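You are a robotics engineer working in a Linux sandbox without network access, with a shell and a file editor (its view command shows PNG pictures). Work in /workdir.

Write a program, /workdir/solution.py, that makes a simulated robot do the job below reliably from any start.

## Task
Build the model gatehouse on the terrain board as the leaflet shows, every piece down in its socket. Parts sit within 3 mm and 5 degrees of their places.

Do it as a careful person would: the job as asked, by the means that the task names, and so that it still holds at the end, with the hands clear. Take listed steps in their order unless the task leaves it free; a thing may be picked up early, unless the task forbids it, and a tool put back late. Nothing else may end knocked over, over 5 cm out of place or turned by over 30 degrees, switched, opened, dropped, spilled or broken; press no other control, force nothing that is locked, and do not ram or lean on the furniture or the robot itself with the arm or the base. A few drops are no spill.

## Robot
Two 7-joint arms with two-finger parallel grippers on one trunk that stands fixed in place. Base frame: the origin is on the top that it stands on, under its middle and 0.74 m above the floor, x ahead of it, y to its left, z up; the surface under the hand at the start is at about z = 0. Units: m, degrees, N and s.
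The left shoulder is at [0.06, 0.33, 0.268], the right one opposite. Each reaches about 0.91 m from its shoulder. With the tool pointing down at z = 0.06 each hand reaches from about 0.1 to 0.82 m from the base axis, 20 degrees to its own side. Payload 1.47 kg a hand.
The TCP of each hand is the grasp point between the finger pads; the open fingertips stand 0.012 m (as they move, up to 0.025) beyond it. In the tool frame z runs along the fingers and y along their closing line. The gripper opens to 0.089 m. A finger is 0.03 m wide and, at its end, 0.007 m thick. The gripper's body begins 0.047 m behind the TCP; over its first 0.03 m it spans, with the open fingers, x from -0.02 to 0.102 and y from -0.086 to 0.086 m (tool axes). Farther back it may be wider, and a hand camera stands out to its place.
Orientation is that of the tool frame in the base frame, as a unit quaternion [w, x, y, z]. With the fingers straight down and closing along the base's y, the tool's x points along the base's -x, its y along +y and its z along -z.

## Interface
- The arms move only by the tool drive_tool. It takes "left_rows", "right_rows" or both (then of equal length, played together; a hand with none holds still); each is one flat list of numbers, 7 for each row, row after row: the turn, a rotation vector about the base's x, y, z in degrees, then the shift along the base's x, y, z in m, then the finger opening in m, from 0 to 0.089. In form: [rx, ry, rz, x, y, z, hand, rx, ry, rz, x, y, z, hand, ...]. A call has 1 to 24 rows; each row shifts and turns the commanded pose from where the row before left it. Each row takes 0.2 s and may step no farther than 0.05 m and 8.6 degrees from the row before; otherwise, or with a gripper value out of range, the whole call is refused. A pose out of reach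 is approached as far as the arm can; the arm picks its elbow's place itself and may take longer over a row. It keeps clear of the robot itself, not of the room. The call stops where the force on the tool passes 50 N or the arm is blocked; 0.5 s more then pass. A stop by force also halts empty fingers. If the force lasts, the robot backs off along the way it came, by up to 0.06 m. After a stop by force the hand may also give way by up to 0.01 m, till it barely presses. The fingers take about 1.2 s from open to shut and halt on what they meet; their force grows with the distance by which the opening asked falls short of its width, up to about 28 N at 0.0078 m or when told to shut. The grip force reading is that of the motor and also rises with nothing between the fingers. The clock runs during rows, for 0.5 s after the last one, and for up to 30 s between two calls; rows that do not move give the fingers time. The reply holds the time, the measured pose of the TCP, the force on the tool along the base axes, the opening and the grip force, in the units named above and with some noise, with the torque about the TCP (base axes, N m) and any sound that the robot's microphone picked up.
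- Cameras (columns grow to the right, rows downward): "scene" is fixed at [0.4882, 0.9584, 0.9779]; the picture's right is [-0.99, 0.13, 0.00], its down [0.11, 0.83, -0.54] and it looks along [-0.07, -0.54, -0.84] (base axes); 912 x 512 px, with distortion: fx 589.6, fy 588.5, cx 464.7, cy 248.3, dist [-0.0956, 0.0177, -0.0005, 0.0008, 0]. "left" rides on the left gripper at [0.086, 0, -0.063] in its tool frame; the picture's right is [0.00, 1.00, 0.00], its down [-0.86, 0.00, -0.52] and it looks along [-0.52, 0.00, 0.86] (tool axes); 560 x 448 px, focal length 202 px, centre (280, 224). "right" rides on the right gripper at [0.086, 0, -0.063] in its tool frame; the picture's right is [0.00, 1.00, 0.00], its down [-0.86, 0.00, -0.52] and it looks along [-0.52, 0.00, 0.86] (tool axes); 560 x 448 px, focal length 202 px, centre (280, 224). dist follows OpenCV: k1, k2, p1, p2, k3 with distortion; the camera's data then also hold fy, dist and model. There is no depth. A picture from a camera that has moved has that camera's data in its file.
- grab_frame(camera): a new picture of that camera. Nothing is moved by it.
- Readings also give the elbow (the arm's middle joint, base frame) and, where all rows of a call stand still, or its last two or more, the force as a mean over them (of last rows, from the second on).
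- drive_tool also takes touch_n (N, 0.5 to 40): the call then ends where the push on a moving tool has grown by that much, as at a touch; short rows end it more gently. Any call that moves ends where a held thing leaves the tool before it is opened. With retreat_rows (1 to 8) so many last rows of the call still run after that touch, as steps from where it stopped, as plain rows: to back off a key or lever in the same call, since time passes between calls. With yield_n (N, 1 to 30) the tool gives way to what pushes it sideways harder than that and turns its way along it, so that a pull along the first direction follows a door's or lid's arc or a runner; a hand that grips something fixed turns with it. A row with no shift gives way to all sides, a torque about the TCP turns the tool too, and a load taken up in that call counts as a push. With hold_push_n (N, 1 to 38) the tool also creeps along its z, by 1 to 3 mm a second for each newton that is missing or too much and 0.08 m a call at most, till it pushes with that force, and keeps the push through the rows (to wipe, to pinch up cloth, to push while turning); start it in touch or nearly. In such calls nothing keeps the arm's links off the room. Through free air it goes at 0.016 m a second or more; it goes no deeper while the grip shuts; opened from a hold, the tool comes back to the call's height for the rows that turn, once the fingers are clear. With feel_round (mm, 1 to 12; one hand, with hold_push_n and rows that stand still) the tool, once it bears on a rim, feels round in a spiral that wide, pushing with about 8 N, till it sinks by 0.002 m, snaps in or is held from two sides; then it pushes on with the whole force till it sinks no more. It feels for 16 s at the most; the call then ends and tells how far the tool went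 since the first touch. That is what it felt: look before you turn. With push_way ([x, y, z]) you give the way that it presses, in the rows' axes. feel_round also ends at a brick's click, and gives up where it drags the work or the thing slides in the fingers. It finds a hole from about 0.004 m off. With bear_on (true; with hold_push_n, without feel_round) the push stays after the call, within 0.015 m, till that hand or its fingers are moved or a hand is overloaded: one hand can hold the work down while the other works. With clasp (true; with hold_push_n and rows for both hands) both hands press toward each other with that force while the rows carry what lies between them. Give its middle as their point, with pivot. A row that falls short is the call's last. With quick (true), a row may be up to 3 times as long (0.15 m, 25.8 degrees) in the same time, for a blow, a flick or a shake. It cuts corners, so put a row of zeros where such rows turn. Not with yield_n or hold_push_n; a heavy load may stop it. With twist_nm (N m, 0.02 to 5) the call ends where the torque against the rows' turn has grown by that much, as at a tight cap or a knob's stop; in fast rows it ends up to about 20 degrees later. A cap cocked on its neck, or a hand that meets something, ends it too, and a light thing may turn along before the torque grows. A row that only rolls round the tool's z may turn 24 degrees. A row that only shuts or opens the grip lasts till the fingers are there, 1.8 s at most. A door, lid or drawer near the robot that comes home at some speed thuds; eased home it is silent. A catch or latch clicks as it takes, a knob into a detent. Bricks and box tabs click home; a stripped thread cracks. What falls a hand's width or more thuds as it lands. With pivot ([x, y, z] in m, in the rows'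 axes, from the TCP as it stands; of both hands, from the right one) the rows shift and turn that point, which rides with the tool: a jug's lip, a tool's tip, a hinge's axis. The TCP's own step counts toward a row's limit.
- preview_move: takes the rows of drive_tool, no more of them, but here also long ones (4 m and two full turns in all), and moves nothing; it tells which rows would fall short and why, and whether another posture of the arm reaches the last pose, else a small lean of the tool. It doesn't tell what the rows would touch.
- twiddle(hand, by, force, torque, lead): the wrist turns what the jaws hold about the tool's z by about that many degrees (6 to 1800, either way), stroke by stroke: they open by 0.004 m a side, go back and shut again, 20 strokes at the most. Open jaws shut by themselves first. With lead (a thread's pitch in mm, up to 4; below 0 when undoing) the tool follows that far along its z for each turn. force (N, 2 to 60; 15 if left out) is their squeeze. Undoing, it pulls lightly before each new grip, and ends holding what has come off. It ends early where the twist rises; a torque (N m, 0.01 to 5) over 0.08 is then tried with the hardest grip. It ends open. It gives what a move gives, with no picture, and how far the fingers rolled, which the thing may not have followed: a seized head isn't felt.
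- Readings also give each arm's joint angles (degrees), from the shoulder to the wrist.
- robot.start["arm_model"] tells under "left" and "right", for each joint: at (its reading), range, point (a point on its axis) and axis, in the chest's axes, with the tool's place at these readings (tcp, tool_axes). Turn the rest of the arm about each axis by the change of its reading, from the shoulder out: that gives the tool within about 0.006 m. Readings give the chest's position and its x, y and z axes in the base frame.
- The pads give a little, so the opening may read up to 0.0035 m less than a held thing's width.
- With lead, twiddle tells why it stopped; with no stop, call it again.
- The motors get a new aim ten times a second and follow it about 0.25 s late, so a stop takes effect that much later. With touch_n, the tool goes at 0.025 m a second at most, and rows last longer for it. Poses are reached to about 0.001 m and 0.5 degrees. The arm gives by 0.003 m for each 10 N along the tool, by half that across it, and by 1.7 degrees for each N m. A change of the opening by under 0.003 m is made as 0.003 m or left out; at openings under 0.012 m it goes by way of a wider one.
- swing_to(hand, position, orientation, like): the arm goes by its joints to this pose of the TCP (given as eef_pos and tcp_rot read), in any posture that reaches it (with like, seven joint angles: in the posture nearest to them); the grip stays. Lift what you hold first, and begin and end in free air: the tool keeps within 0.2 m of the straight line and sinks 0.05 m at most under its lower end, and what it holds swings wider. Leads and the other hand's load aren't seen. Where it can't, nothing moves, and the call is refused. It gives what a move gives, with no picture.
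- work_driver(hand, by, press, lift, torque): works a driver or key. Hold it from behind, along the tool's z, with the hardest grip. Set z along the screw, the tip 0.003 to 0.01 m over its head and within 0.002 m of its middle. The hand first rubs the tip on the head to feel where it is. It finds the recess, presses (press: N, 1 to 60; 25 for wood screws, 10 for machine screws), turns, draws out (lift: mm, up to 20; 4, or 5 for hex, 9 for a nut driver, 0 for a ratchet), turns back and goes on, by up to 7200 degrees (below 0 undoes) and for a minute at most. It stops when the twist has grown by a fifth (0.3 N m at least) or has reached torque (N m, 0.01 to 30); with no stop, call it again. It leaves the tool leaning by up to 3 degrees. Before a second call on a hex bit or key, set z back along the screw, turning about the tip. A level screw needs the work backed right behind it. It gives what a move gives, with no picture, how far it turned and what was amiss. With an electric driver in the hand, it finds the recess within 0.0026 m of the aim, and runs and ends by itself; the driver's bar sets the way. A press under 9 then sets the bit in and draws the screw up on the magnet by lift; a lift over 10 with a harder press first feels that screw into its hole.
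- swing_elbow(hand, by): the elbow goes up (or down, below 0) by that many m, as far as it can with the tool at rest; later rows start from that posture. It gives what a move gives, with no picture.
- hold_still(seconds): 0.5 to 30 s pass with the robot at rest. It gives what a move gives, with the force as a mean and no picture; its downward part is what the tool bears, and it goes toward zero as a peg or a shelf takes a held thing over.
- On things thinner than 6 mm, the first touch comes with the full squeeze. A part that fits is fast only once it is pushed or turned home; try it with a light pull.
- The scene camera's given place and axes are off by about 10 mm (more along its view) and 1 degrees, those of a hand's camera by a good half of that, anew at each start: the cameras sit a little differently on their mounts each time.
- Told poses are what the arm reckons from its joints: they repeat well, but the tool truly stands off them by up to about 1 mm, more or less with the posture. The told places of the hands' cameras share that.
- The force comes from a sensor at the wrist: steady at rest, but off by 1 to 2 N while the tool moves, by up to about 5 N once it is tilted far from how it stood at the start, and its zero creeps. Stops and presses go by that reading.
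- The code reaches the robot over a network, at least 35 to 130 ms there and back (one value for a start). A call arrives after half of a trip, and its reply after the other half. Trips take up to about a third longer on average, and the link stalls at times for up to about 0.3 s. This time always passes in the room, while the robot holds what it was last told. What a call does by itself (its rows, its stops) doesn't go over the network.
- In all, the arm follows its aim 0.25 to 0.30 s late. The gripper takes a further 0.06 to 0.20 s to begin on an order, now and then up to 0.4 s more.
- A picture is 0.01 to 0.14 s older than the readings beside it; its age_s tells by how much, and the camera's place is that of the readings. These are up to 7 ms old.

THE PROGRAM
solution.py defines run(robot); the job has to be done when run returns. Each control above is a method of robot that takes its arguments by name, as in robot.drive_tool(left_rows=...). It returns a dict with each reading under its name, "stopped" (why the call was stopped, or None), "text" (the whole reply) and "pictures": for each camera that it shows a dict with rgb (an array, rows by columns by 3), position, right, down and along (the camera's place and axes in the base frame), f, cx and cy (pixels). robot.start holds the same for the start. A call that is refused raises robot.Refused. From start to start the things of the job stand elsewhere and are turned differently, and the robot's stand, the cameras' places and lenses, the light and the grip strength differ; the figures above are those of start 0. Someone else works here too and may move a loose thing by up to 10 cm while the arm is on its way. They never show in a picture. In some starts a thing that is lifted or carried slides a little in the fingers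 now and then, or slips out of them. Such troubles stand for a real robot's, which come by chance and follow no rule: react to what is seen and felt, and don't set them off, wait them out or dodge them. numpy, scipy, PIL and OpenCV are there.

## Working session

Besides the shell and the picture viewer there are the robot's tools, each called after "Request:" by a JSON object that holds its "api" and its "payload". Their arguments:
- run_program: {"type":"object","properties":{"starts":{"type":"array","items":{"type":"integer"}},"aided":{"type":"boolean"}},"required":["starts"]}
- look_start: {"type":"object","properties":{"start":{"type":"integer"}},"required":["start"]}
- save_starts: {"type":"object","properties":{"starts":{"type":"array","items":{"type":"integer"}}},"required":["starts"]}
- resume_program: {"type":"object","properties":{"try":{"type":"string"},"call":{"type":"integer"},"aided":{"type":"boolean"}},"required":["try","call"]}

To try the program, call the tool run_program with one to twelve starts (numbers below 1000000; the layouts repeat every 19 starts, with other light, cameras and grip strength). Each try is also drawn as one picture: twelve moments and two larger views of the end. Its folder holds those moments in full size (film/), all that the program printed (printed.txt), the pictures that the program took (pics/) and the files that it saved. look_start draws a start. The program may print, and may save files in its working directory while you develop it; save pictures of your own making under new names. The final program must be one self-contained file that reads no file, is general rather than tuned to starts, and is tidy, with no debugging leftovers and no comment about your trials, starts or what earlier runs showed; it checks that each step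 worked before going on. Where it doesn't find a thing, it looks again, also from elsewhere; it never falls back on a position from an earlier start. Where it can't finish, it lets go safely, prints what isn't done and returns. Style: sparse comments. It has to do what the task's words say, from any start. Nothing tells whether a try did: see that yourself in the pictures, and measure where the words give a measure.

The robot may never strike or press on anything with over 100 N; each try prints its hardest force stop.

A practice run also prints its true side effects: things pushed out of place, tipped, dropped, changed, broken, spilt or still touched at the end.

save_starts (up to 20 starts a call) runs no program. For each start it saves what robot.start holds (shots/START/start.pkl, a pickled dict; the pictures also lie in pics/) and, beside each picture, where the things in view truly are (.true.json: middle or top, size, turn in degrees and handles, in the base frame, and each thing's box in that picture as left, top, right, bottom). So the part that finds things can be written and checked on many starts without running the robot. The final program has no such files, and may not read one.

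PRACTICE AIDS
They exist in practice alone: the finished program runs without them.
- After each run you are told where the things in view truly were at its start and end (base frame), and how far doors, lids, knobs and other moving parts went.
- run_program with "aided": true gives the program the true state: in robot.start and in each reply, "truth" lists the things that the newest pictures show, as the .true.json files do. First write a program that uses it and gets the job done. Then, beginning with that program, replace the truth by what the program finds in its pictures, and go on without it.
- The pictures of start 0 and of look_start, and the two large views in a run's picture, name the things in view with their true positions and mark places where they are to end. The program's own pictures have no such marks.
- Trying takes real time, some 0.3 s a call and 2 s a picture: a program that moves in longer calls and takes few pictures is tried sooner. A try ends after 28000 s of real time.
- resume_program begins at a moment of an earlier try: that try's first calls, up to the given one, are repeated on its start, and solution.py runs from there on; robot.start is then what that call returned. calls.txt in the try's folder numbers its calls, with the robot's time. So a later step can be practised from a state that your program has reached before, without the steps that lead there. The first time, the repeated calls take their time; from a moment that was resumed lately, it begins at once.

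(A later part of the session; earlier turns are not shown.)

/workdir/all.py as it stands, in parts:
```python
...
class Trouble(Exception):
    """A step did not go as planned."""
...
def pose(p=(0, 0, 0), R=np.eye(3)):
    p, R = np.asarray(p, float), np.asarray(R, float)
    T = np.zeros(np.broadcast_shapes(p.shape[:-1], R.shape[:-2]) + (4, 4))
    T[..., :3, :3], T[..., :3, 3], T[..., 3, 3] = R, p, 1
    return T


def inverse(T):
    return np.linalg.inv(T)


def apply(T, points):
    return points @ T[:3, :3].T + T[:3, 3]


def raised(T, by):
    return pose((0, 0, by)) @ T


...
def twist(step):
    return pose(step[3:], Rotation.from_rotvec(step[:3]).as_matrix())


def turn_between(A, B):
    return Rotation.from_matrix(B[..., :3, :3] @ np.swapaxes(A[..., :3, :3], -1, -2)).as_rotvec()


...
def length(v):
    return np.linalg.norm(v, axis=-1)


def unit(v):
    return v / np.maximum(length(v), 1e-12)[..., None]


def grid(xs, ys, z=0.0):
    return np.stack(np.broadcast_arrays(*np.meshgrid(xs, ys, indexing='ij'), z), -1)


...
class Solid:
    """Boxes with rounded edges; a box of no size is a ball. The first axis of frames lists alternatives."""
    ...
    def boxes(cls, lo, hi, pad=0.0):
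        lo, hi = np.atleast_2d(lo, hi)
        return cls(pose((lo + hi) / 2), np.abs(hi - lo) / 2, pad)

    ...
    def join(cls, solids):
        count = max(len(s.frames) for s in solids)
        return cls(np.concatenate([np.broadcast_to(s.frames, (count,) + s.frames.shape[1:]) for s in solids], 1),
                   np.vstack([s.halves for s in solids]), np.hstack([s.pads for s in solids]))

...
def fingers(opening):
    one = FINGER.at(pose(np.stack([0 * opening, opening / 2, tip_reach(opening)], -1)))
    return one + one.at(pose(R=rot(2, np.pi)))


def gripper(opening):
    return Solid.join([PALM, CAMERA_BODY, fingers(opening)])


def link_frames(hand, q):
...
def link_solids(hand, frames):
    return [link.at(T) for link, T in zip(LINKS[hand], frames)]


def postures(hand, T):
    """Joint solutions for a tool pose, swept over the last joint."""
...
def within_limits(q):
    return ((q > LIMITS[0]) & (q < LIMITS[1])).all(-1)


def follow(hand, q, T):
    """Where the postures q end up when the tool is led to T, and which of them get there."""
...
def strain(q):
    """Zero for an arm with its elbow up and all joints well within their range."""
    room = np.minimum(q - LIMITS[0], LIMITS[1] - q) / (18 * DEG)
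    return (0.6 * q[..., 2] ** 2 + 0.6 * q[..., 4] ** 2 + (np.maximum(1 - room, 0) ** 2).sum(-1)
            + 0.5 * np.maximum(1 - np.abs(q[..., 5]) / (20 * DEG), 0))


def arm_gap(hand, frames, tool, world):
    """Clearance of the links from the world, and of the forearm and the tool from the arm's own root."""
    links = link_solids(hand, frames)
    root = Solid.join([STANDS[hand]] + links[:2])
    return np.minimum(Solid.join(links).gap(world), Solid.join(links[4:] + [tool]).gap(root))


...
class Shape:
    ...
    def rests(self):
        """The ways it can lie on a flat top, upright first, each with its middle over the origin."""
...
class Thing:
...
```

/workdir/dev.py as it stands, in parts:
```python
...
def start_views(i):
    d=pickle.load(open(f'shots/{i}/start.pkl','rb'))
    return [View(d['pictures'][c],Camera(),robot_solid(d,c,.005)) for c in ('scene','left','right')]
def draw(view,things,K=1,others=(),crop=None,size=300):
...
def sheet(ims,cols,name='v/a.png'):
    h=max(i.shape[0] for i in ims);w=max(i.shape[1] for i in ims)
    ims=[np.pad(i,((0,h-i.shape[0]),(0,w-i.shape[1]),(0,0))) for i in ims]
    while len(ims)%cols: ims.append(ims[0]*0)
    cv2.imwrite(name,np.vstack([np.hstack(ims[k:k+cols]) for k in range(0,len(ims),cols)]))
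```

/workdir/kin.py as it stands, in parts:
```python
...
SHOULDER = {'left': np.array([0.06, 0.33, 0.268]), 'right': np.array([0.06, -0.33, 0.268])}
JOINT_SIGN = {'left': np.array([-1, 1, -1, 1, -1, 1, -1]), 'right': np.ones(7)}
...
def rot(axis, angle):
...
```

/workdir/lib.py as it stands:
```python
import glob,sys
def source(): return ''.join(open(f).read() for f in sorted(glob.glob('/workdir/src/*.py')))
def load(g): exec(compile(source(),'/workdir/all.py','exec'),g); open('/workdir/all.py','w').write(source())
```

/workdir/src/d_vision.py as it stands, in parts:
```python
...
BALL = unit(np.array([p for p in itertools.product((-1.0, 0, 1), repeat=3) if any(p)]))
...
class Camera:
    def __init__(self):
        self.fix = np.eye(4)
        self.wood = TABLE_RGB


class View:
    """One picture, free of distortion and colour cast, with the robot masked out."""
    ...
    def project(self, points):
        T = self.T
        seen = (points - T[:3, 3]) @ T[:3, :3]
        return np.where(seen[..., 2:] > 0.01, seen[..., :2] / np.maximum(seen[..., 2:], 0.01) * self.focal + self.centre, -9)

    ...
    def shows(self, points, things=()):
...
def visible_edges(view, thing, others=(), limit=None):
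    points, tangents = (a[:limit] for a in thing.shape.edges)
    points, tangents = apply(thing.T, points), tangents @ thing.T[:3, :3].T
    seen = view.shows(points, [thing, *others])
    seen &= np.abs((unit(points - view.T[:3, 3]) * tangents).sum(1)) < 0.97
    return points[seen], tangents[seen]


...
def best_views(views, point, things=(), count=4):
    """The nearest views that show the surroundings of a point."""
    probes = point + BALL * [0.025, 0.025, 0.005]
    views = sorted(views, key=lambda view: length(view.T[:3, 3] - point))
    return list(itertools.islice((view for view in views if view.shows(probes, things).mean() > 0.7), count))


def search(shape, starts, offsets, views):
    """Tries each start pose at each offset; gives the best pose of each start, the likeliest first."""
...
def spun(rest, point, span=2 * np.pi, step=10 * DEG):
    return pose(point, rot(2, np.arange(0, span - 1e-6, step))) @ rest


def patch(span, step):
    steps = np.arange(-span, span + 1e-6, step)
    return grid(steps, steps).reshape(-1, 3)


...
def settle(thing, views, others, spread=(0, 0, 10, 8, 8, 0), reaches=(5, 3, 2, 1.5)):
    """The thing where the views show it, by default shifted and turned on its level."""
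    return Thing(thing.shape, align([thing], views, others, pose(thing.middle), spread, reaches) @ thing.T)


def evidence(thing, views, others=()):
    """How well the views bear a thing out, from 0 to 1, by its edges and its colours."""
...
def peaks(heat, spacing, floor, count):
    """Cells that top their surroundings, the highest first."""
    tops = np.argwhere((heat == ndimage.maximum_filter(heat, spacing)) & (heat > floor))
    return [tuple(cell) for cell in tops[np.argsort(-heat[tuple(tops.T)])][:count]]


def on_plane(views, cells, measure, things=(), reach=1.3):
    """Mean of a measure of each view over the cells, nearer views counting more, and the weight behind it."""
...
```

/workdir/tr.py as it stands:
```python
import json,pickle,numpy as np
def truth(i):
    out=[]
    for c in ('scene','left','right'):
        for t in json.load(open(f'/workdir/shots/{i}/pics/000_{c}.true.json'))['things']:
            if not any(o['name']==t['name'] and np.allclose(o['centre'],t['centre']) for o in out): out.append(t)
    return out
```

View /workdir/v/a.png

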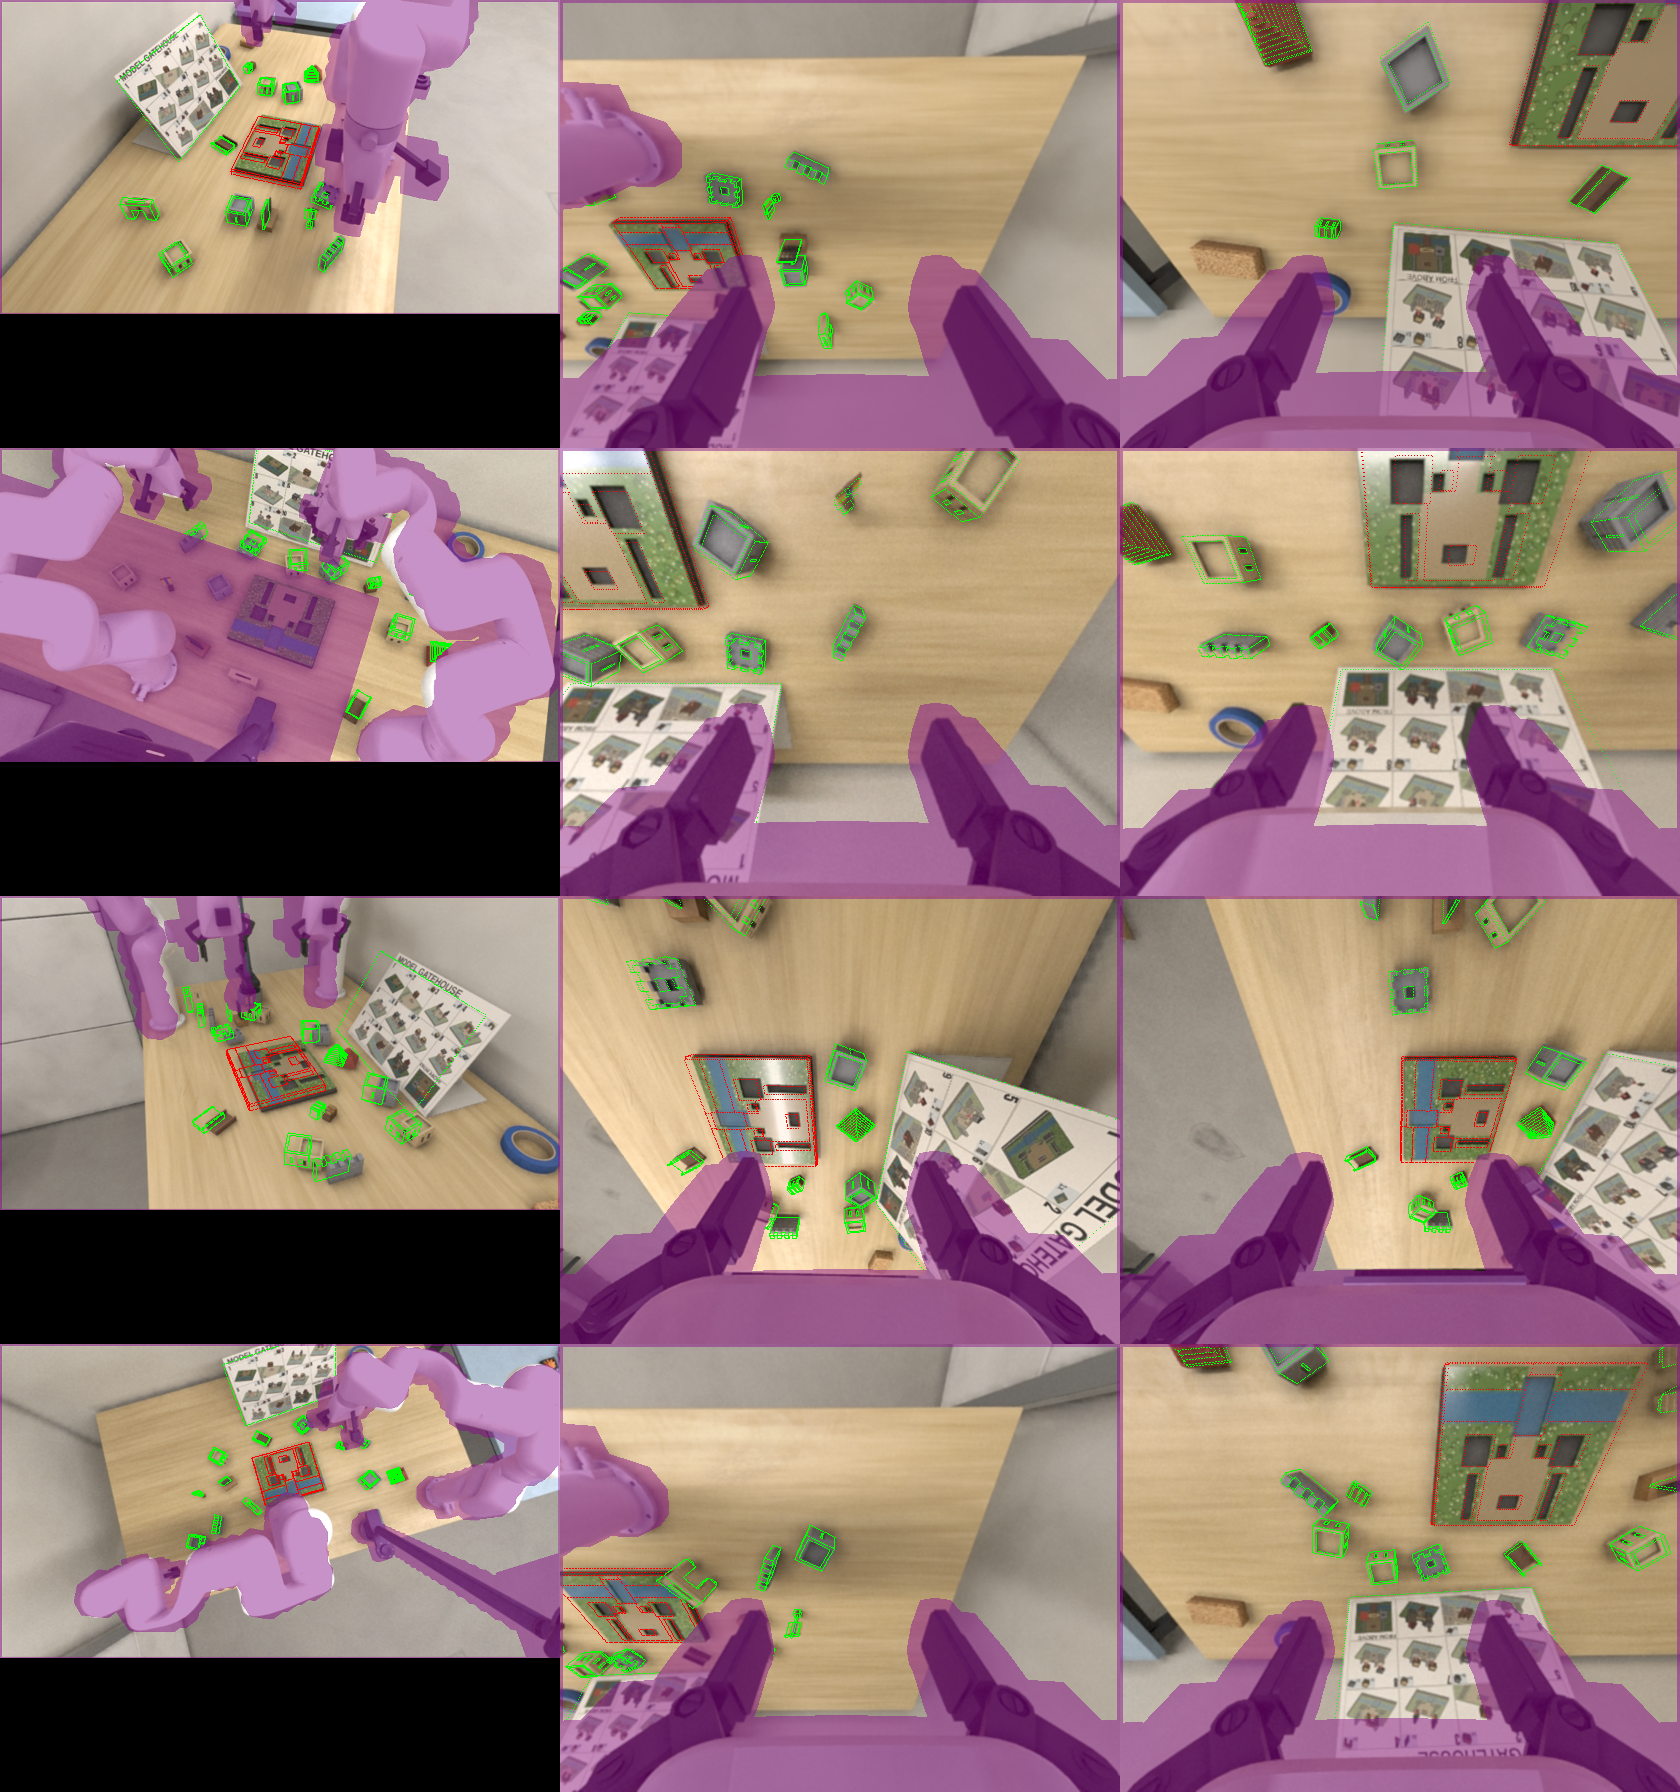

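```bash
cd /workdir; cat > src/e_motion.py <<'EOF'
# ---------------------------------------------------------------- moving

MARGIN = 0.016
LEVERS = np.array([0.6, 0.6, 0.4, 0.55, 0.3, 0.3, 0.13])
FOLDED = np.radians([[-20, 0, 115, 0, 85], [10, 0, 95, 0, 75]])


class Dropped(Trouble):
    """The piece has left the fingers."""


class Arms:
    """Moves the two arms, one at a time, and knows what they hold."""

    def __init__(self, robot):
        self.robot, self.state = robot, robot.start
        self.cameras = {name: Camera() for name in ('scene', *HANDS)}
        self.asked = dict.fromkeys(HANDS, WIDE_OPEN)
        self.held = dict.fromkeys(HANDS)
        self.grasped = 0.0
        self.random = np.random.default_rng(0)

    def tool(self, hand):
        return pose(self.state[hand + '_eef_pos'], Rotation.from_quat(np.roll(self.state[hand + '_tcp_rot'], -1)).as_matrix())

    def joints(self, hand):
        return np.radians(self.state[hand + '_joint angles']) * JOINT_SIGN[hand]

    def opening(self, hand):
        return np.array(self.state[hand + '_grip_width'])

    def force(self, hand):
        return np.array(self.state[hand + '_contact_force'])

    def loaded_gripper(self, hand):
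        solid = gripper(self.opening(hand))
        return solid + self.held[hand].bounds if self.held[hand] else solid

    def body(self, hand, q=None):
        frames = link_frames(hand, self.joints(hand) if q is None else q)
        return Solid.join([STANDS[hand], *link_solids(hand, frames), self.loaded_gripper(hand).at(frames[-1])])

    def view(self, name, picture=None):
        picture = picture or self.robot.grab_frame(camera=name)['pictures'][name]
        camera, robot = self.cameras[name], [MAST]
        for hand in HANDS:
            if hand == name:
                own = PALM + fingers(self.opening(hand))
                robot += [STANDS[hand], *link_solids(hand, link_frames(hand, self.joints(hand))[:2]),
                          Solid(own.frames, own.halves, camera.slack).at(self.tool(hand))]
            else:
                robot.append(self.body(hand))
        return View(picture, camera, Solid.join(robot))

    def call(self, control, **arguments):
        try:
            self.state = getattr(self.robot, control)(**arguments)
        except self.robot.Refused as refusal:
            raise Trouble(f'the robot refused a move ({refusal})') from None
        stopped = self.state['stopped'] or ''
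        for hand in HANDS:
            if self.held[hand] and ('left the tool' in stopped or self.opening(hand) < 0.4 * self.grasped):
                raise Dropped(f'the {self.held[hand].shape.name} slipped out of the fingers')
        return stopped

    def pause(self):
        self.call('hold_still', seconds=0.5)

    def grip(self, hand, opening):
        self.asked[hand] = float(opening)
        self.call('drive_tool', **{hand + '_rows': [0.0] * 6 + [self.asked[hand]]})

    def drive(self, hand, goal, step=0.02, **options):
        """Leads the tool straight to the goal and tells what stopped it, if anything."""
        here = self.tool(hand)
        turn, shift = np.degrees(turn_between(here, goal)), goal[:3, 3] - here[:3, 3]
        count = int(max(min(length(shift) / step, 23), length(shift) / 0.045, length(turn) / 5)) + 1
        row = [*map(float, turn / count), *map(float, shift / count), self.asked[hand]]
        return self.call('drive_tool', **{hand + '_rows': row * count}, **options)

    def gaps(self, hand, q, world):
        frames = link_frames(hand, q)
        tool = self.loaded_gripper(hand).at(frames[-1])
        return np.minimum(arm_gap(hand, frames, tool, world) - 0.004, tool.gap(world))

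    def route(self, hand, goal, world):
        """Postures between which the joints can go straight, from here to the goal."""
        ends = np.array([self.joints(hand), goal])
        tools, end_gaps = link_frames(hand, ends)[-1], self.gaps(hand, ends, world)

        def clear(a, b):
            q = np.linspace(a, b, int(np.abs(b - a) @ LEVERS / 0.02) + 2)
            eased = end_gaps - MM + 0.05 * np.abs(q[:, None] - ends) @ LEVERS
            return all((self.gaps(hand, q[k::4], world) >= np.minimum(eased[k::4].min(1), MARGIN)).all()
                       for k in (2, 0, 1, 3) if k < len(q))

        if clear(*ends):
            return ends[1:]
        nodes, q = [], ends
        for height in (0.03, 0.06, 0.1, 0.16, 0.24):
            q, _ = follow(hand, q, raised(tools, height))
            nodes += list(q)
        nodes += [np.r_[a, folded, b] for a in ends[:, 0] for b in ends[:, 6] for folded in FOLDED]
        pairs, share = self.random.choice(nodes, (2, 90)), self.random.random((90, 1))
        nodes = np.vstack([nodes, pairs[0] * share + pairs[1] * (1 - share) + self.random.normal(0, 0.3, (90, 7))])
        nodes = np.vstack([ends, nodes[within_limits(nodes) & (self.gaps(hand, nodes, world) > MARGIN)]])
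        cost = length((nodes[:, None] - nodes) * LEVERS) + 0.05
        checked = set()
        for _ in range(150):
            before, path = dijkstra(cost, indices=1, return_predecessors=True)[1], [0]
            if before[0] < 0:
                break
            while path[-1] != 1:
                path.append(before[path[-1]])
            for i, j in zip(path, path[1:]):
                if (i, j) not in checked and not clear(nodes[i], nodes[j]):
                    cost[i, j] = cost[j, i] = 0
                    break
                checked.add((i, j))
            else:
                return nodes[path[1:]]
        raise Trouble('there is no clear way')

    def swing(self, hand, start, goal):
        tools = link_frames(hand, np.linspace(start, goal, 9))[-1]
        way = tools[:, :3, 3]
        bowed = length(way - np.linspace(way[0], way[-1], 9)).max() > 0.08 or way[:, 2].min() < way[[0, -1], 2].min() - 0.02
        if bowed or np.abs(goal - start).max() > 120 * DEG:
            self.swing(hand, start, (start + goal) / 2)
            return self.swing(hand, (start + goal) / 2, goal)
        stopped = self.call('swing_to', hand=hand, position=way[-1].tolist(),
                            orientation=np.roll(Rotation.from_matrix(tools[-1, :3, :3]).as_quat(), 1).tolist(),
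                            like=(np.degrees(goal) * JOINT_SIGN[hand]).tolist())
        if stopped or np.abs(self.joints(hand) - goal).max() > 25 * DEG:
            raise Trouble(f'the arm did not get where it should ({stopped})')

    def go(self, hand, goal, world):
        for q in self.route(hand, goal, world):
            self.swing(hand, self.joints(hand), q)


EOF
python3 - <<'EOF'
import re
p='/workdir/src/d_vision.py';s=open(p).read()
s=s.replace("""        self.fix = np.eye(4)
""","""        self.fix, self.slack = np.eye(4), 0.007
""")
open(p,'w').write(s)
EOF
cat > src/f_survey.py <<'EOF'
# ---------------------------------------------------------------- finding things

AIM = unit(np.array([-0.28, 0, 0.96]))
TABLE = grid(np.arange(-0.8, 1.4, 0.01), np.arange(-1.3, 1.3, 0.01))
LEAFLET_HEIGHT, LOOSE_HEIGHT = 0.275, 0.09


def slab(top):
    return Solid.boxes(np.array([-2, -2, -0.5]), np.array([2, 2, top]))


def find_board(views):
    cells = TABLE + BOARD_TOP * MM * UP
    green = ndimage.uniform_filter(on_plane(views, cells, lambda view: view.like('green'), reach=2)[0], 23)
    for cell in peaks(green, 25, 0.08, 3):
        for view in best_views(views, cells[cell], count=3):
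            T = search(BOARD, spun(np.eye(4), TABLE[cell], step=4 * DEG), patch(0.056, 0.007), [view])[0][1]
            board = settle(Thing(BOARD, T), [view], (), (0.7, 0.7, 4, 8, 8, 8))
            if min(evidence(board, [view])) > 0.45:
                return Thing(BOARD, pose(board.T[:3, 3] * [1, 1, 0], rot(2, np.arctan2(board.T[1, 0], board.T[0, 0]))))


def find_leaflet(views, board):
    """It stands somewhere behind the board and faces it."""
    starts = [board.T @ pose((x, 0.36, 0), rot(2, yaw * DEG)) @ LEAFLET_LEAN
              for x in (-0.15, 0, 0.15) for yaw in range(-30, 31, 3)]
    points = apply(board.T @ pose((0, 0.36, 0)) @ LEAFLET_LEAN, LEAFLET.inner * [1.4, 1, 1])
    views = sorted(views, key=lambda view: -view.shows(points).mean())[:4]
    T = search(LEAFLET, starts, patch(0.09, 0.009), views)[0][1]
    leaflet = settle(Thing(LEAFLET, T), views, (), (0, 0, 4, 10, 10, 0), (8, 5, 3, 2))
    return leaflet if evidence(leaflet, views)[1] > 0.45 else None


def find_walls(views, known_free, board):
    """Shuts off all that lies beyond the table's top, except at the front where one would sit."""
    wood, weight = on_plane(views, TABLE, lambda view: view.like('wood'), reach=2)
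    labels, _ = ndimage.label(ndimage.binary_opening((wood > 0.5) & (weight > 0), iterations=2))
    sizes = np.bincount(labels.ravel())
    points = np.vstack([TABLE[(labels > 0) & (sizes[labels] > 0.2 * sizes[1:].max(initial=0))], known_free])
    outline = cv2.approxPolyDP(cv2.convexHull(points[:, :2].astype(np.float32)), 0.015, True)[:, 0]
    walls = []
    for *out, offset in ConvexHull(outline).equations:
        if board is None or board.T[:2, 1] @ out > -0.8:
            walls.append(pose(R=rot(2, np.arctan2(out[1], out[0]))) @ pose((0.52 - offset, 0, 0)))
    return Solid(np.array(walls), (0.5, 3, 2)), outline


def calibrate(sightings, board):
    """Finds how each hand camera sits on its mount, and the board with it, from (view, board as seen) pairs."""
    cameras = list(dict.fromkeys(view.camera for view, _ in sightings))
    spread = np.r_[np.array([0.1, 0.1, 5, 20, 20, 1]), np.tile([1, 1, 1, 8, 8, 8], len(cameras))]
    spread *= np.tile([DEG] * 3 + [MM] * 3, len(cameras) + 1)
    marks = [visible_edges(view, seen, limit=150)[0] for view, seen in sightings]
    marks = [(view, apply(inverse(seen.T), p), view.project(p)) for (view, seen), p in zip(sightings, marks)]

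    def misfit(x):
        T, *fixes = map(twist, (x * spread).reshape(-1, 6))
        for camera, fix in zip(cameras, fixes):
            camera.fix = fix
        return np.hstack([x] + [(view.project(apply(board.T @ T, p)) - uv).ravel() / 2 for view, p, uv in marks])

    x = least_squares(misfit, np.zeros(len(spread)), loss='soft_l1').x
    misfit(x)
    for camera in cameras:
        camera.slack = MM
    return Thing(BOARD, board.T @ twist((x * spread)[:6]))


class Table:
    """What is known of the table, and the looks that find it out."""

    def __init__(self, arms):
        self.arms, self.active, self.rests = arms, None, {}
        self.views = [arms.view(name, picture) for name, picture in arms.robot.start['pictures'].items()]
        self.known_free = np.vstack([(arms.body(hand).frames[0, :, None, :3, 3] + BALL * 0.07).reshape(-1, 3) for hand in HANDS])
        self.board = self.leaflet = None
        self.loose, self.placed = [], {}
        self.unseen_height = LEAFLET_HEIGHT
        self.walls, self.outline = find_walls(self.views, self.known_free, None)

    def things(self, but=()):
        return [t for t in (self.board, self.leaflet, *self.placed.values(), *self.loose) if t and t not in but]

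    def room(self, but=()):
        solids = [slab(self.unseen_height), self.walls, MAST] + [thing.bounds for thing in self.things(but)]
        return Solid.join(solids + [LEAFLET_STAND.at(self.leaflet.T)] if self.leaflet else solids)

    def world(self, hand, but=()):
        """All that this arm has to keep clear of once the other one has made way."""
        other = OTHER[hand]
        return self.room(but) + self.arms.body(other, self.rests.get(other) if self.active == other else None)

    def choose_rests(self):
        for hand in HANDS:
            turns = rot(2, np.arange(-165, 166, 15) * DEG)
            tools = pose(SHOULDER[hand] + turns @ [0.3, 0, 0.17], turns @ rot(2, np.pi) @ TOOL_DOWN)
            q = np.array([min(postures(hand, T), key=strain) for T in tools])
            world = self.room() + STANDS[OTHER[hand]]
            away = np.minimum(length(tools[:, :3, 3] - self.board.middle), length(tools[:, :3, 3] - SHOULDER[OTHER[hand]]) - 0.2)
            self.rests[hand] = q[np.argmax(away - 0.04 * np.abs(q[:, 0]) + 40 * self.arms.gaps(hand, q, world))]

    def make_way(self):
        hand = self.active
        if hand in self.rests:
            self.arms.go(hand, self.rests[hand], self.world(hand))
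        self.active = None

    def go(self, hand, q):
        if self.active != hand:
            self.make_way()
            self.active = hand
        self.arms.go(hand, q, self.world(hand))

    def look(self, point, distance, hands=HANDS, earlier=()):
        """A view of the point, from another side than the earlier views; None if no hand gets there."""
        yaws, tilts = (a.ravel() for a in np.meshgrid(np.arange(0, 360, 30) * DEG, np.arange(-30, 61, 15) * DEG))
        R = rot(2, yaws) @ rot(1, tilts) @ TOOL_DOWN
        tools = pose(point - R @ (CAMERA + AIM * distance), R)
        cost = 2 * np.arccos(-R[:, 2] @ AIM) ** 2 + 0.5 * tilts ** 2
        for view in earlier:
            cost += 2 * np.exp(-(length(R @ AIM - unit(point - view.T[:3, 3])) / 0.3) ** 2)
            cost += 0.7 * np.maximum(R[:, :, 1] @ view.T[:3, 0], 0) ** 2
        sight = Solid.rod(CAMERA + AIM * 0.04, CAMERA + AIM * max(distance - 0.14, 0.05), 0.015).at(tools)
        options = []
        for hand in hands:
            world = self.world(hand)
            clear = (gripper(self.arms.opening(hand)).at(tools).gap(world) > MARGIN) & (sight.gap(world + STANDS[hand]) > 0)
            found = [np.zeros((0, 8))]
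            for k in np.flatnonzero(clear):
                q = postures(hand, tools[k])
                total = cost[k] + strain(q) + 0.5 * length((q - self.arms.joints(hand)) * LEVERS) + 0.7 * (hand != self.active)
                found.append(np.column_stack([total, q])[np.argsort(total)[:6:2]])
            found = np.vstack(found)
            options += [(row[0], hand, row[1:]) for row in found[self.arms.gaps(hand, found[:, 1:], world) > MARGIN]]
        for _, hand, q in sorted(options, key=lambda option: option[0])[:12:3]:
            try:
                self.go(hand, q)
            except Trouble:
                continue
            return self.picture(hand)

    def picture(self, hand):
        self.arms.pause()
        return self.arms.view(hand)

    def look_round(self, hand):
        arms = self.arms
        above = raised(arms.tool(hand), 0.4 - arms.tool(hand)[2, 3])
        q = follow(hand, arms.joints(hand)[None], above)[0][0]
        for turn in np.array([120, 0, -120]) * np.copysign(DEG, q[6]):
            try:
                arms.go(hand, np.r_[q[:6], turn], self.world(hand))
                self.views.append(self.picture(hand))
            except Trouble:
                continue

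    def take_bearings(self):
        for hand in HANDS:
            self.look_round(hand)
        spots = list(grid(np.arange(0.3, 0.7, 0.3), np.arange(-0.6, 0.7, 0.3)).reshape(-1, 3))
        while True:
            self.board = self.board or find_board(self.views)
            self.walls, self.outline = find_walls(self.views, self.known_free, self.board)
            self.leaflet = self.board and find_leaflet(self.views, self.board)
            if self.leaflet or not spots:
                break
            self.views += filter(None, [self.look(spots.pop(), 0.45)])
        if not self.leaflet:
            raise Trouble('the board and its leaflet were not found')
        self.unseen_height = LOOSE_HEIGHT
        self.choose_rests()

    def sight_board(self, hand):
        sightings = []
        for distance in (0.26, 0.22, 0.26, 0.22, 0.3, 0.3):
            view = len(sightings) < 4 and self.look(self.board.middle, distance, [hand], [view for view, _ in sightings])
            if view:
                T = search(BOARD, [self.board.T @ pose(R=rot(2, a * DEG)) for a in range(-4, 5, 2)], patch(0.04, 0.004), [view])[0][1]
                seen = settle(Thing(BOARD, T), [view], (), (2, 2, 3, 10, 10, 10), (8, 5, 3, 2, 1.5, 1.5))
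                self.views.append(view)
                if min(evidence(seen, [view])) > 0.5:
                    sightings.append((view, seen))
        return sightings

    def cover(self, wanted, hands, views):
        """Adds views until the wanted cells are seen twice from near by."""
        cells, wanted, new = TABLE + 0.02 * UP, wanted.copy(), list(views)
        times = np.zeros(wanted.shape)
        while True:
            for view in new:
                times += (length(cells - view.T[:3, 3]) < 0.43) & view.shows(cells.reshape(-1, 3), [self.leaflet]).reshape(times.shape)
            lack = wanted * np.maximum(2 - times, 0)
            urge = ndimage.gaussian_filter(lack, 7) * ndimage.binary_opening(lack, np.ones((3, 3)))
            if not urge.any():
                return views
            point = TABLE[np.unravel_index(urge.argmax(), urge.shape)]
            wanted &= length(TABLE - point) > 0.06
            new = list(filter(None, [self.look(point, 0.28, hands, best_views(views, point, count=2))]))
            views += new

    def open_top(self, inset):
        """The cells of the table's top on which something loose can stand."""
        planes = ConvexHull(self.outline).equations
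        cells = (TABLE[..., :2] @ planes[:, :2].T + planes[:, 2]).max(-1) < -inset
        fixed = Solid.join([MAST, *STANDS.values(), self.board.bounds, self.leaflet.bounds, LEAFLET_STAND.at(self.leaflet.T)])
        cells[cells] = Solid(pose(TABLE[cells] + 0.02 * UP)[:, None], 0.0).gap(fixed, inset + MM) > inset
        return cells

    def survey(self):
        self.take_bearings()
        self.views = [view for view in self.views if view.camera is not self.arms.cameras['scene']]
        sightings, self.active = [], HANDS[1]
        for hand in HANDS:
            sightings += self.sight_board(hand)
            self.board = calibrate(sightings, self.board)
            own = length(TABLE - SHOULDER[hand]) <= length(TABLE - SHOULDER[OTHER[hand]])
            self.cover(own & self.open_top(0.025) & (length(TABLE - self.board.middle) < 0.48), [hand], self.views)
        self.leaflet = find_leaflet(self.views, self.board) or self.leaflet
        self.walls, self.outline = find_walls(self.views, self.known_free, self.board)


EOF
cat > t4.py <<'EOF'
from dev import *
for i in range(19):
    V=start_views(i);t=time.time()
    b=find_board(V);t1=time.time();l=b and find_leaflet(V,b)
    T={x.shape:x for x in map(thing_of,truth(i)) if x}
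    f=lambda a,s: None if a is None else (np.round(np.array(a.off(T[s].T))*[1000,1/DEG],1) if s in T else '?')
    print(i,f(b,BOARD),f(l,LEAFLET),l and np.round(evidence(l,V),2),round(t1-t,1),round(time.time()-t1,1))
EOF
python3 t4.py
```

```text
0 ? ? [0.55 0.91] 1.3 2.0
1 ? [4.2 0.3] [0.38 0.84] 1.1 2.0
2 [0.7 0.3] [11.3  6. ] [0.46 0.88] 0.8 2.0
3 [14.7  0.3] [29.2  2.3] [0.41 0.84] 1.1 1.7
4 ? [10.   0.4] [0.54 0.86] 1.0 2.1
5 ? ? [0.55 0.86] 1.2 1.9
6 [5.6 0.3] [6.6 0.9] [0.45 0.86] 0.8 1.5
7 [1.8 0.1] [19.4  1.1] [0.39 0.85] 1.0 1.7
8 None None None 5.5 0.0
9 [3.9 0. ] ? [0.45 0.86] 0.9 1.7
10 [0.9 0.3] [9.  1.3] [0.41 0.87] 1.0 1.7
11 [2.5 0.6] [1.8 0.4] [0.41 0.86] 0.9 1.8
12 [2.4 0.2] [14.3  0.9] [0.56 0.85] 0.8 1.6
13 [10.3  0.4] [5.8 0.7] [0.54 0.82] 0.9 1.7
14 [2.5 0.2] [9.  1.7] [0.55 0.88] 0.9 1.7
15 [2.4 0.6] [3.4 2.3] [0.49 0.88] 0.9 1.8
16 [7.4 0.4] ? [0.41 0.84] 1.1 1.7
17 [4.7 0.1] [13.6  0.8] [0.46 0.86] 0.9 1.8
18 [9.1 0.2] [12.5  1. ] [0.71 0.89] 0.9 1.6
```

```bash
cd /workdir; cat > tail_log.py <<'EOF'

# ---- development harness
import pickle, time, traceback
LOG = {'shots': [], 'notes': []}
_view, _call = Arms.view, Arms.call
def _logged_view(self, name, picture=None):
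    truth = self.state.get('truth')
    if picture is None:
        reply = self.robot.grab_frame(camera=name); picture = reply['pictures'][name]; truth = reply.get('truth')
    view = _view(self, name, picture)
    view.number = len(LOG['shots'])
    LOG['shots'].append(dict(name=name, picture=picture, truth=truth, fix=self.cameras[name].fix.copy(),
                             held={h: t and (t.shape.name, t.T) for h, t in self.held.items()},
                             state={k: v for k, v in self.state.items() if k not in ('pictures', 'arm_model', 'truth')}))
    return view
Arms.view = _logged_view
CALLS = [0]
def _logged_call(self, control, **a):
    CALLS[0] += 1
    try:
        return _call(self, control, **a)
    finally:
        if control == 'swing_to':
            h = a['hand']; dq = np.abs(np.array(self.state[h + '_joint angles']) - a['like']).max()
            if dq > 5 or self.state['stopped']:
                print('   swing off', h, round(dq), np.round(a['like']), self.state[h + '_joint angles'], self.state['stopped'])
Arms.call = _logged_call
def dump():
    pickle.dump(LOG, open('log.pkl', 'wb'))
EOF
cat > tail_survey.py <<'EOF'
def run(robot):
    t0 = time.time()
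    arms = Arms(robot)
    try:
        table = Table(arms)
        table.survey()
        LOG.update(board=table.board.T, leaflet=table.leaflet.T, fix={k: c.fix for k, c in arms.cameras.items()}, outline=table.outline, rests=table.rests)
        print('board', table.board.T[:3, 3].round(4), np.degrees(np.arctan2(table.board.T[1, 0], table.board.T[0, 0])).round(2))
        for h in HANDS: print(h, (arms.cameras[h].fix[:3, 3] * 1000).round(1), Rotation.from_matrix(arms.cameras[h].fix[:3, :3]).as_rotvec(degrees=True).round(2))
        table.make_way()
    except Exception:
        print(traceback.format_exc())
    print('views', len(LOG['shots']), 'calls', CALLS, 'time', arms.state['time_s'], 'real', round(time.time() - t0), 'cpu', round(time.process_time()))
    dump()
EOF
cat > build.py <<'EOF'
import sys,lib
s=lib.source()
for f in sys.argv[1:]: s+=open(f).read()
open('/workdir/solution.py','w').write(s.rstrip()+'\n')
compile(s,'x','exec');print(len(s.splitlines()),'lines')
EOF
python3 build.py tail_log.py tail_survey.py
```

```text
1124 lines
```

Request:
{"api": "run_program", "payload": {"starts": [8,11], "aided": true}}

```text
start 8: the program ran to its end; ended at 0 s after 0 calls; force stops 0; side effects: none; picture: runs/006_start8/film.png
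truly, at the start (base frame, m): grey tower storey middle [0.339, 0.254, 0.029], turned -39.0 degrees; grey tower storey middle [0.503, -0.036, 0.029], turned 146.0 degrees; beige tower storey middle [0.277, 0.537, 0.024], turned -118.0 degrees; beige tower storey middle [0.385, -0.268, 0.024], turned 1.0 degrees; beige tower storey middle [0.484, 0.074, 0.024], turned 24.0 degrees; battlement middle [0.499, 0.226, 0.015], turned 77.0 degrees; yellow banner middle [0.295, 0.396, 0.039], turned -55.0 degrees; red roof middle [0.357, -0.39, 0.029], turned -167.0 degrees; gate arch middle [0.112, 0.081, 0.035], turned -90.0 degrees; portcullis middle [0.156, 0.243, 0.044], turned -101.0 degrees; curtain wall middle [0.456, 0.401, 0.027], turned -116.0 degrees; curtain wall middle [0.51, -0.305, 0.027], turned 177.0 degrees; wooden bridge middle [0.143, -0.217, 0.009], turned 79.0 degrees; treasure chest middle [0.498, -0.161, 0.014], turned -58.0 degrees; gatehouse leaflet middle [0.669, 0.062, 0.133], turned -90.0 degrees; terrain board middle [0.315, 0.05, 0.011], turned -90.0 degrees
truly, at the end (base frame, m): grey tower storey middle [0.339, 0.254, 0.029], turned -39.0 degrees; grey tower storey middle [0.503, -0.036, 0.029], turned 146.0 degrees; beige tower storey middle [0.277, 0.537, 0.024], turned -118.0 degrees; beige tower storey middle [0.385, -0.268, 0.024], turned 1.0 degrees; beige tower storey middle [0.484, 0.074, 0.024], turned 24.0 degrees; battlement middle [0.499, 0.226, 0.015], turned 77.0 degrees; yellow banner middle [0.295, 0.396, 0.039], turned -55.0 degrees; red roof middle [0.357, -0.39, 0.029], turned -167.0 degrees; gate arch middle [0.112, 0.081, 0.035], turned -90.0 degrees; portcullis middle [0.156, 0.243, 0.044], turned -101.0 degrees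; curtain wall middle [0.456, 0.401, 0.027], turned -116.0 degrees; curtain wall middle [0.51, -0.305, 0.027], turned 177.0 degrees; wooden bridge middle [0.143, -0.217, 0.009], turned 79.0 degrees; treasure chest middle [0.498, -0.161, 0.014], turned -58.0 degrees; gatehouse leaflet middle [0.669, 0.062, 0.133], turned -90.0 degrees; terrain board middle [0.315, 0.05, 0.011], turned -90.0 degrees
Traceback (most recent call last):
  File "solution.py", line 1116, in run
    table.survey()
    ~~~~~~~~~~~~^^
  File "solution.py", line 1070, in survey
    self.take_bearings()
    ~~~~~~~~~~~~~~~~~~^^
  File "solution.py", line 1027, in take_bearings
    self.views += filter(None, [self.look(spots.pop(), 0.45)])
                                ~~~~~~~~~^^^^^^^^^^^^^^^^^^^
  File "solution.py", line 994, in look
    options += [(row[0], hand, row[1:]) for row in found[self.arms.gaps(hand, found[:, 1:], world) > MARGIN]]
                                                         ~~~~~~~~~~~~~~^^^^^^^^^^^^^^^^^^^^^^^^^^^
  File "solution.py", line 803, in gaps
    return np.minimum(arm_gap(hand, frames, tool, world) - 0.004, tool.gap(world))
                      ~~~~~~~^^^^^^^^^^^^^^^^^^^^^^^^^^^
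  File "solution.py", line 265, in arm_gap
    root = Solid.join([STANDS[hand]] + links[:2])
  File "solution.py", line 116, in join
    return cls(np.concatenate([np.broadcast_to(s.frames, (count,) + s.frames.shape[1:]) for s in solids], 1),
                               ~~~~~~~~~~~~~~~^^^^^^^^^^^^^^^^^^^^^^^^^^^^^^^^^^^^^^^^^
ValueError: operands could not be broadcast together with remapped shapes [original->remapped]: (0,2,4,4)  and requested shape (1,2,4,4)

views 3 calls [0] time 0.0 real 6 cpu 6

start 11: the program ran to its end; ended at 133 s after 82 calls; force stops 0; side effects: none; picture: runs/006_start11/film.png
truly, at the start (base frame, m): grey tower storey middle [0.385, 0.135, 0.029], turned 162.0 degrees; grey tower storey middle [0.696, 0.178, 0.029], turned 137.0 degrees; beige tower storey middle [0.176, -0.004, 0.024], turned -44.0 degrees; beige tower storey middle [0.826, 0.17, 0.024], turned -80.0 degrees; beige tower storey middle [0.801, -0.082, 0.024], turned 149.0 degrees; battlement middle [0.269, -0.131, 0.015], turned 95.0 degrees; yellow banner middle [0.103, -0.03, 0.039], turned -93.0 degrees; red roof middle [0.518, 0.16, 0.029], turned 47.0 degrees; gate arch middle [0.024, -0.205, 0.035], turned 177.0 degrees; portcullis middle [0.165, -0.083, 0.044], turned 3.0 degrees; curtain wall middle [0.143, -0.179, 0.027], turned 81.0 degrees; curtain wall middle [0.862, -0.033, 0.027], turned 178.0 degrees; wooden bridge middle [0.626, -0.244, 0.009], turned 30.0 degrees; treasure chest middle [0.698, 0.014, 0.014], turned -59.0 degrees; terrain board middle [0.5, -0.035, 0.011], turned 0.0 degrees; gatehouse leaflet middle [0.579, 0.335, 0.133], turned -2.0 degrees
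truly, at the end (base frame, m): grey tower storey middle [0.385, 0.135, 0.029], turned 162.0 degrees; grey tower storey middle [0.696, 0.178, 0.029], turned 137.0 degrees; beige tower storey middle [0.176, -0.004, 0.024], turned -44.0 degrees; beige tower storey middle [0.826, 0.17, 0.024], turned -80.0 degrees; beige tower storey middle [0.801, -0.082, 0.024], turned 149.0 degrees; battlement middle [0.269, -0.131, 0.015], turned 95.0 degrees; yellow banner middle [0.103, -0.03, 0.039], turned -93.0 degrees; red roof middle [0.518, 0.16, 0.029], turned 47.0 degrees; gate arch middle [0.024, -0.205, 0.035], turned 177.0 degrees; portcullis middle [0.165, -0.083, 0.044], turned 3.0 degrees; curtain wall middle [0.143, -0.179, 0.027], turned 81.0 degrees; curtain wall middle [0.862, -0.033, 0.027], turned 178.0 degrees; wooden bridge middle [0.626, -0.244, 0.009], turned 30.0 degrees; treasure chest middle [0.698, 0.014, 0.014], turned -59.0 degrees; gatehouse leaflet middle [0.579, 0.335, 0.133], turned -2.0 degrees
   swing off left 7 [ 44.   3.  -9. 125.  11.  39. -32.] [37.2, 2.6, -1.9, 125.3, 9.8, 38.8, -31.5] None
   swing off left 4 [  60.  -27.   -4.  147.    5.   74. -156.] [60.5, -24.1, -4.3, 144.1, 4.7, 72.8, -151.5] stopped (left hand): the arm was blocked (forearm on something outside); the commanded pose is now the measured one
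board [ 0.4999 -0.0346 -0.0015] -0.01
left [  0.8  -2.1 -18.2] [-1.4  -0.64 -1.59]
right [-2.8  0.3 -5.7] [-0.45 -0.46  0.45]
views 24 calls [61] time 132.7 real 92 cpu 9
```

```bash
cd /workdir; cat >> dev.py <<'EOF'
class FakeRobot:
    class Refused(Exception): pass
    def __init__(s,start): s.start=start
def load_log(d,fix=True):
    L=pickle.load(open(d+'/log.pkl','rb'));arms=Arms(FakeRobot(L['shots'][0]['state']))
    if fix and 'fix' in L:
        for k,f in L['fix'].items(): arms.cameras[k].fix=f;arms.cameras[k].slack=MM
    V=[]
    for s in L['shots']:
        arms.state=s['state'];v=arms.view(s['name'],s['picture']);v.name=s['name'];v.shot=s;V.append(v)
    return L,arms,V
def log_truth(L,shots=None):
    out=[]
    for s in shots or L['shots']:
        for t in s['truth'] or []:
            if not any(o['name']==t['name'] and np.allclose(o['centre'],t['centre'],atol=.002) for o in out): out.append(t)
    return out
EOF
cat > t5.py <<'EOF'
from dev import *
L,arms,V=load_log('runs/006_start11')
print(L['outline'].round(3)); 
print(open('runs/006_start11/calls.txt').read()[:6000:1][:0])
for l in open('runs/006_start11/calls.txt'):
    if 'swing' in l and 'left' in l: print(l.strip()[:220])
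wood,w=on_plane(V[:9],TABLE,lambda v:v.like('wood'),reach=2)
im=cv2.cvtColor((wood*255).astype(np.uint8),cv2.COLOR_GRAY2BGR);im[w==0]=(90,0,0)
cv2.polylines(im,[((L['outline']-TABLE[0,0,:2])/.01)[:,::-1].round().astype(np.int32)],True,(0,0,255))
sheet([cv2.resize(im,None,fx=2,fy=2)]+[draw(v,[],.6) for v in V[3:8]],3)
EOF
python3 t5.py
```

```text
[[ 1.24  -0.41 ]
 [ 1.29  -0.25 ]
 [ 1.32   0.05 ]
 [ 1.29   0.48 ]
 [ 1.27   0.5  ]
 [ 0.06   0.54 ]
 [-0.25   0.53 ]
 [-0.28   0.5  ]
 [-0.39   0.25 ]
 [-0.35  -0.25 ]
 [ 0.03  -0.518]
 [ 0.079 -0.539]
 [ 1.22  -0.43 ]]
```

View /workdir/v/a.png

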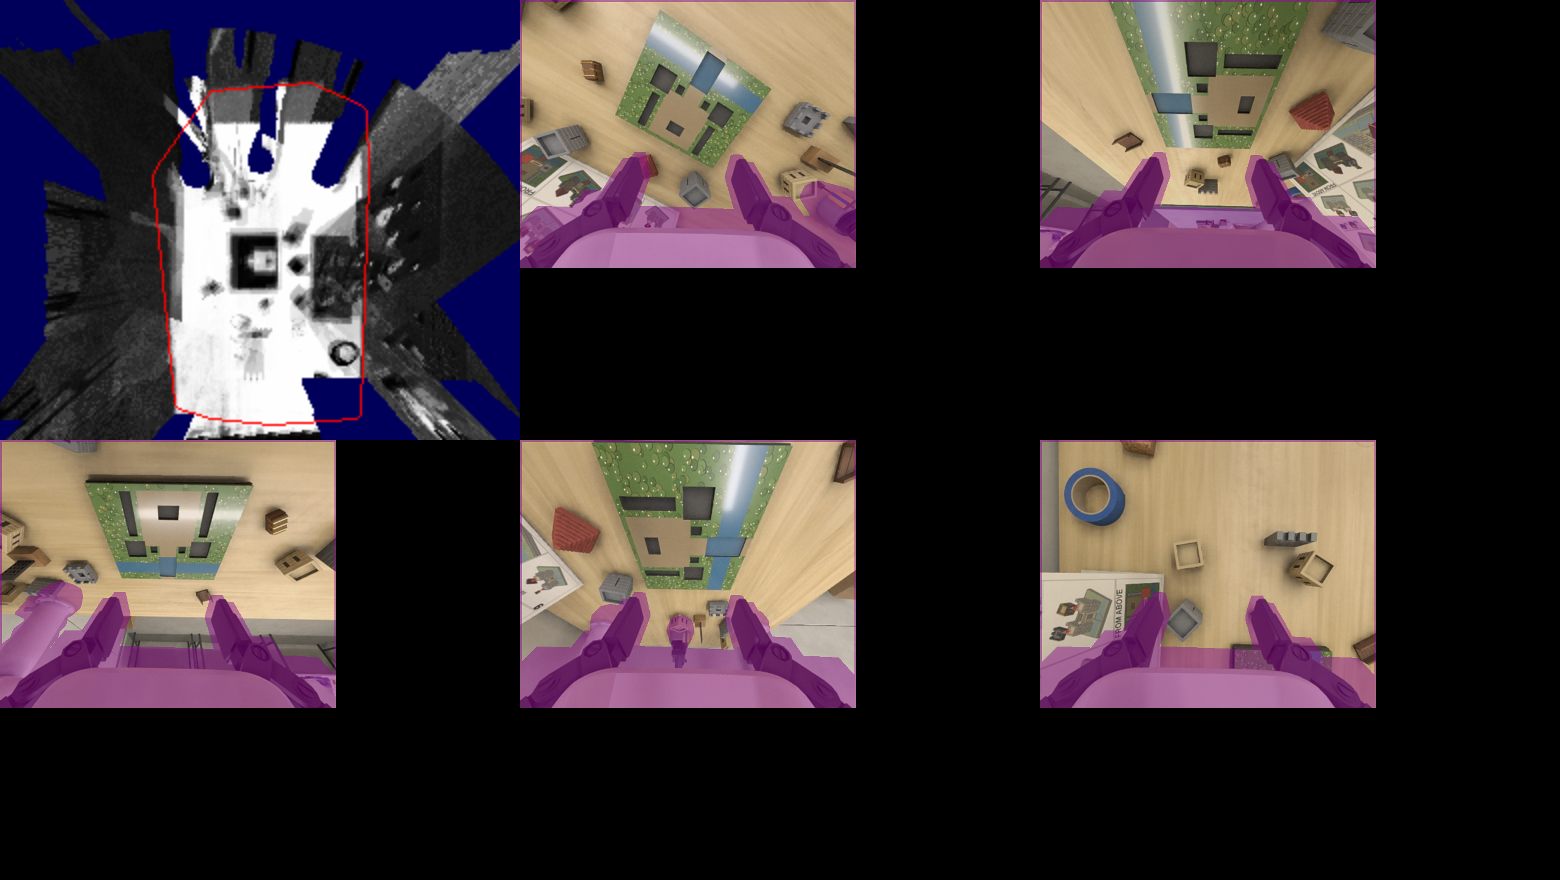

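```bash
cd /workdir; cut -c1-200 runs/006_start11/calls.txt | sed -n 1,50p
```

```text
1 5.4 s swing_to
2 8.2 s swing_to
3 11.3 s swing_to
4 12.4 s hold_still
5 12.4 s grab_frame
6 15.3 s swing_to
7 16.3 s hold_still
8 16.4 s grab_frame
9 19.8 s swing_to
10 22.9 s swing_to
11 24.0 s hold_still
12 24.0 s grab_frame
13 26.6 s swing_to
14 27.7 s hold_still
15 27.8 s grab_frame
16 29.8 s swing_to
17 30.9 s hold_still
18 31.0 s grab_frame
19 33.6 s swing_to
20 37.0 s swing_to
21 38.1 s swing_to
22 39.2 s hold_still
23 39.2 s grab_frame
24 42.1 s swing_to
25 44.9 s swing_to
26 46.0 s hold_still
27 46.1 s grab_frame
28 48.5 s swing_to
29 49.6 s hold_still
30 49.6 s grab_frame
31 52.7 s swing_to
32 53.8 s hold_still
33 53.9 s grab_frame
34 56.4 s swing_to
35 58.2 s swing_to
36 59.3 s hold_still
37 59.4 s grab_frame
38 62.9 s swing_to
39 65.6 s swing_to
40 66.6 s hold_still
41 66.7 s grab_frame
42 67.7 s swing_to
43 70.7 s swing_to
44 73.1 s swing_to
45 75.5 s swing_to
46 76.6 s hold_still
47 76.6 s grab_frame
48 79.0 s swing_to
49 81.9 s swing_to
50 83.0 s hold_still
```

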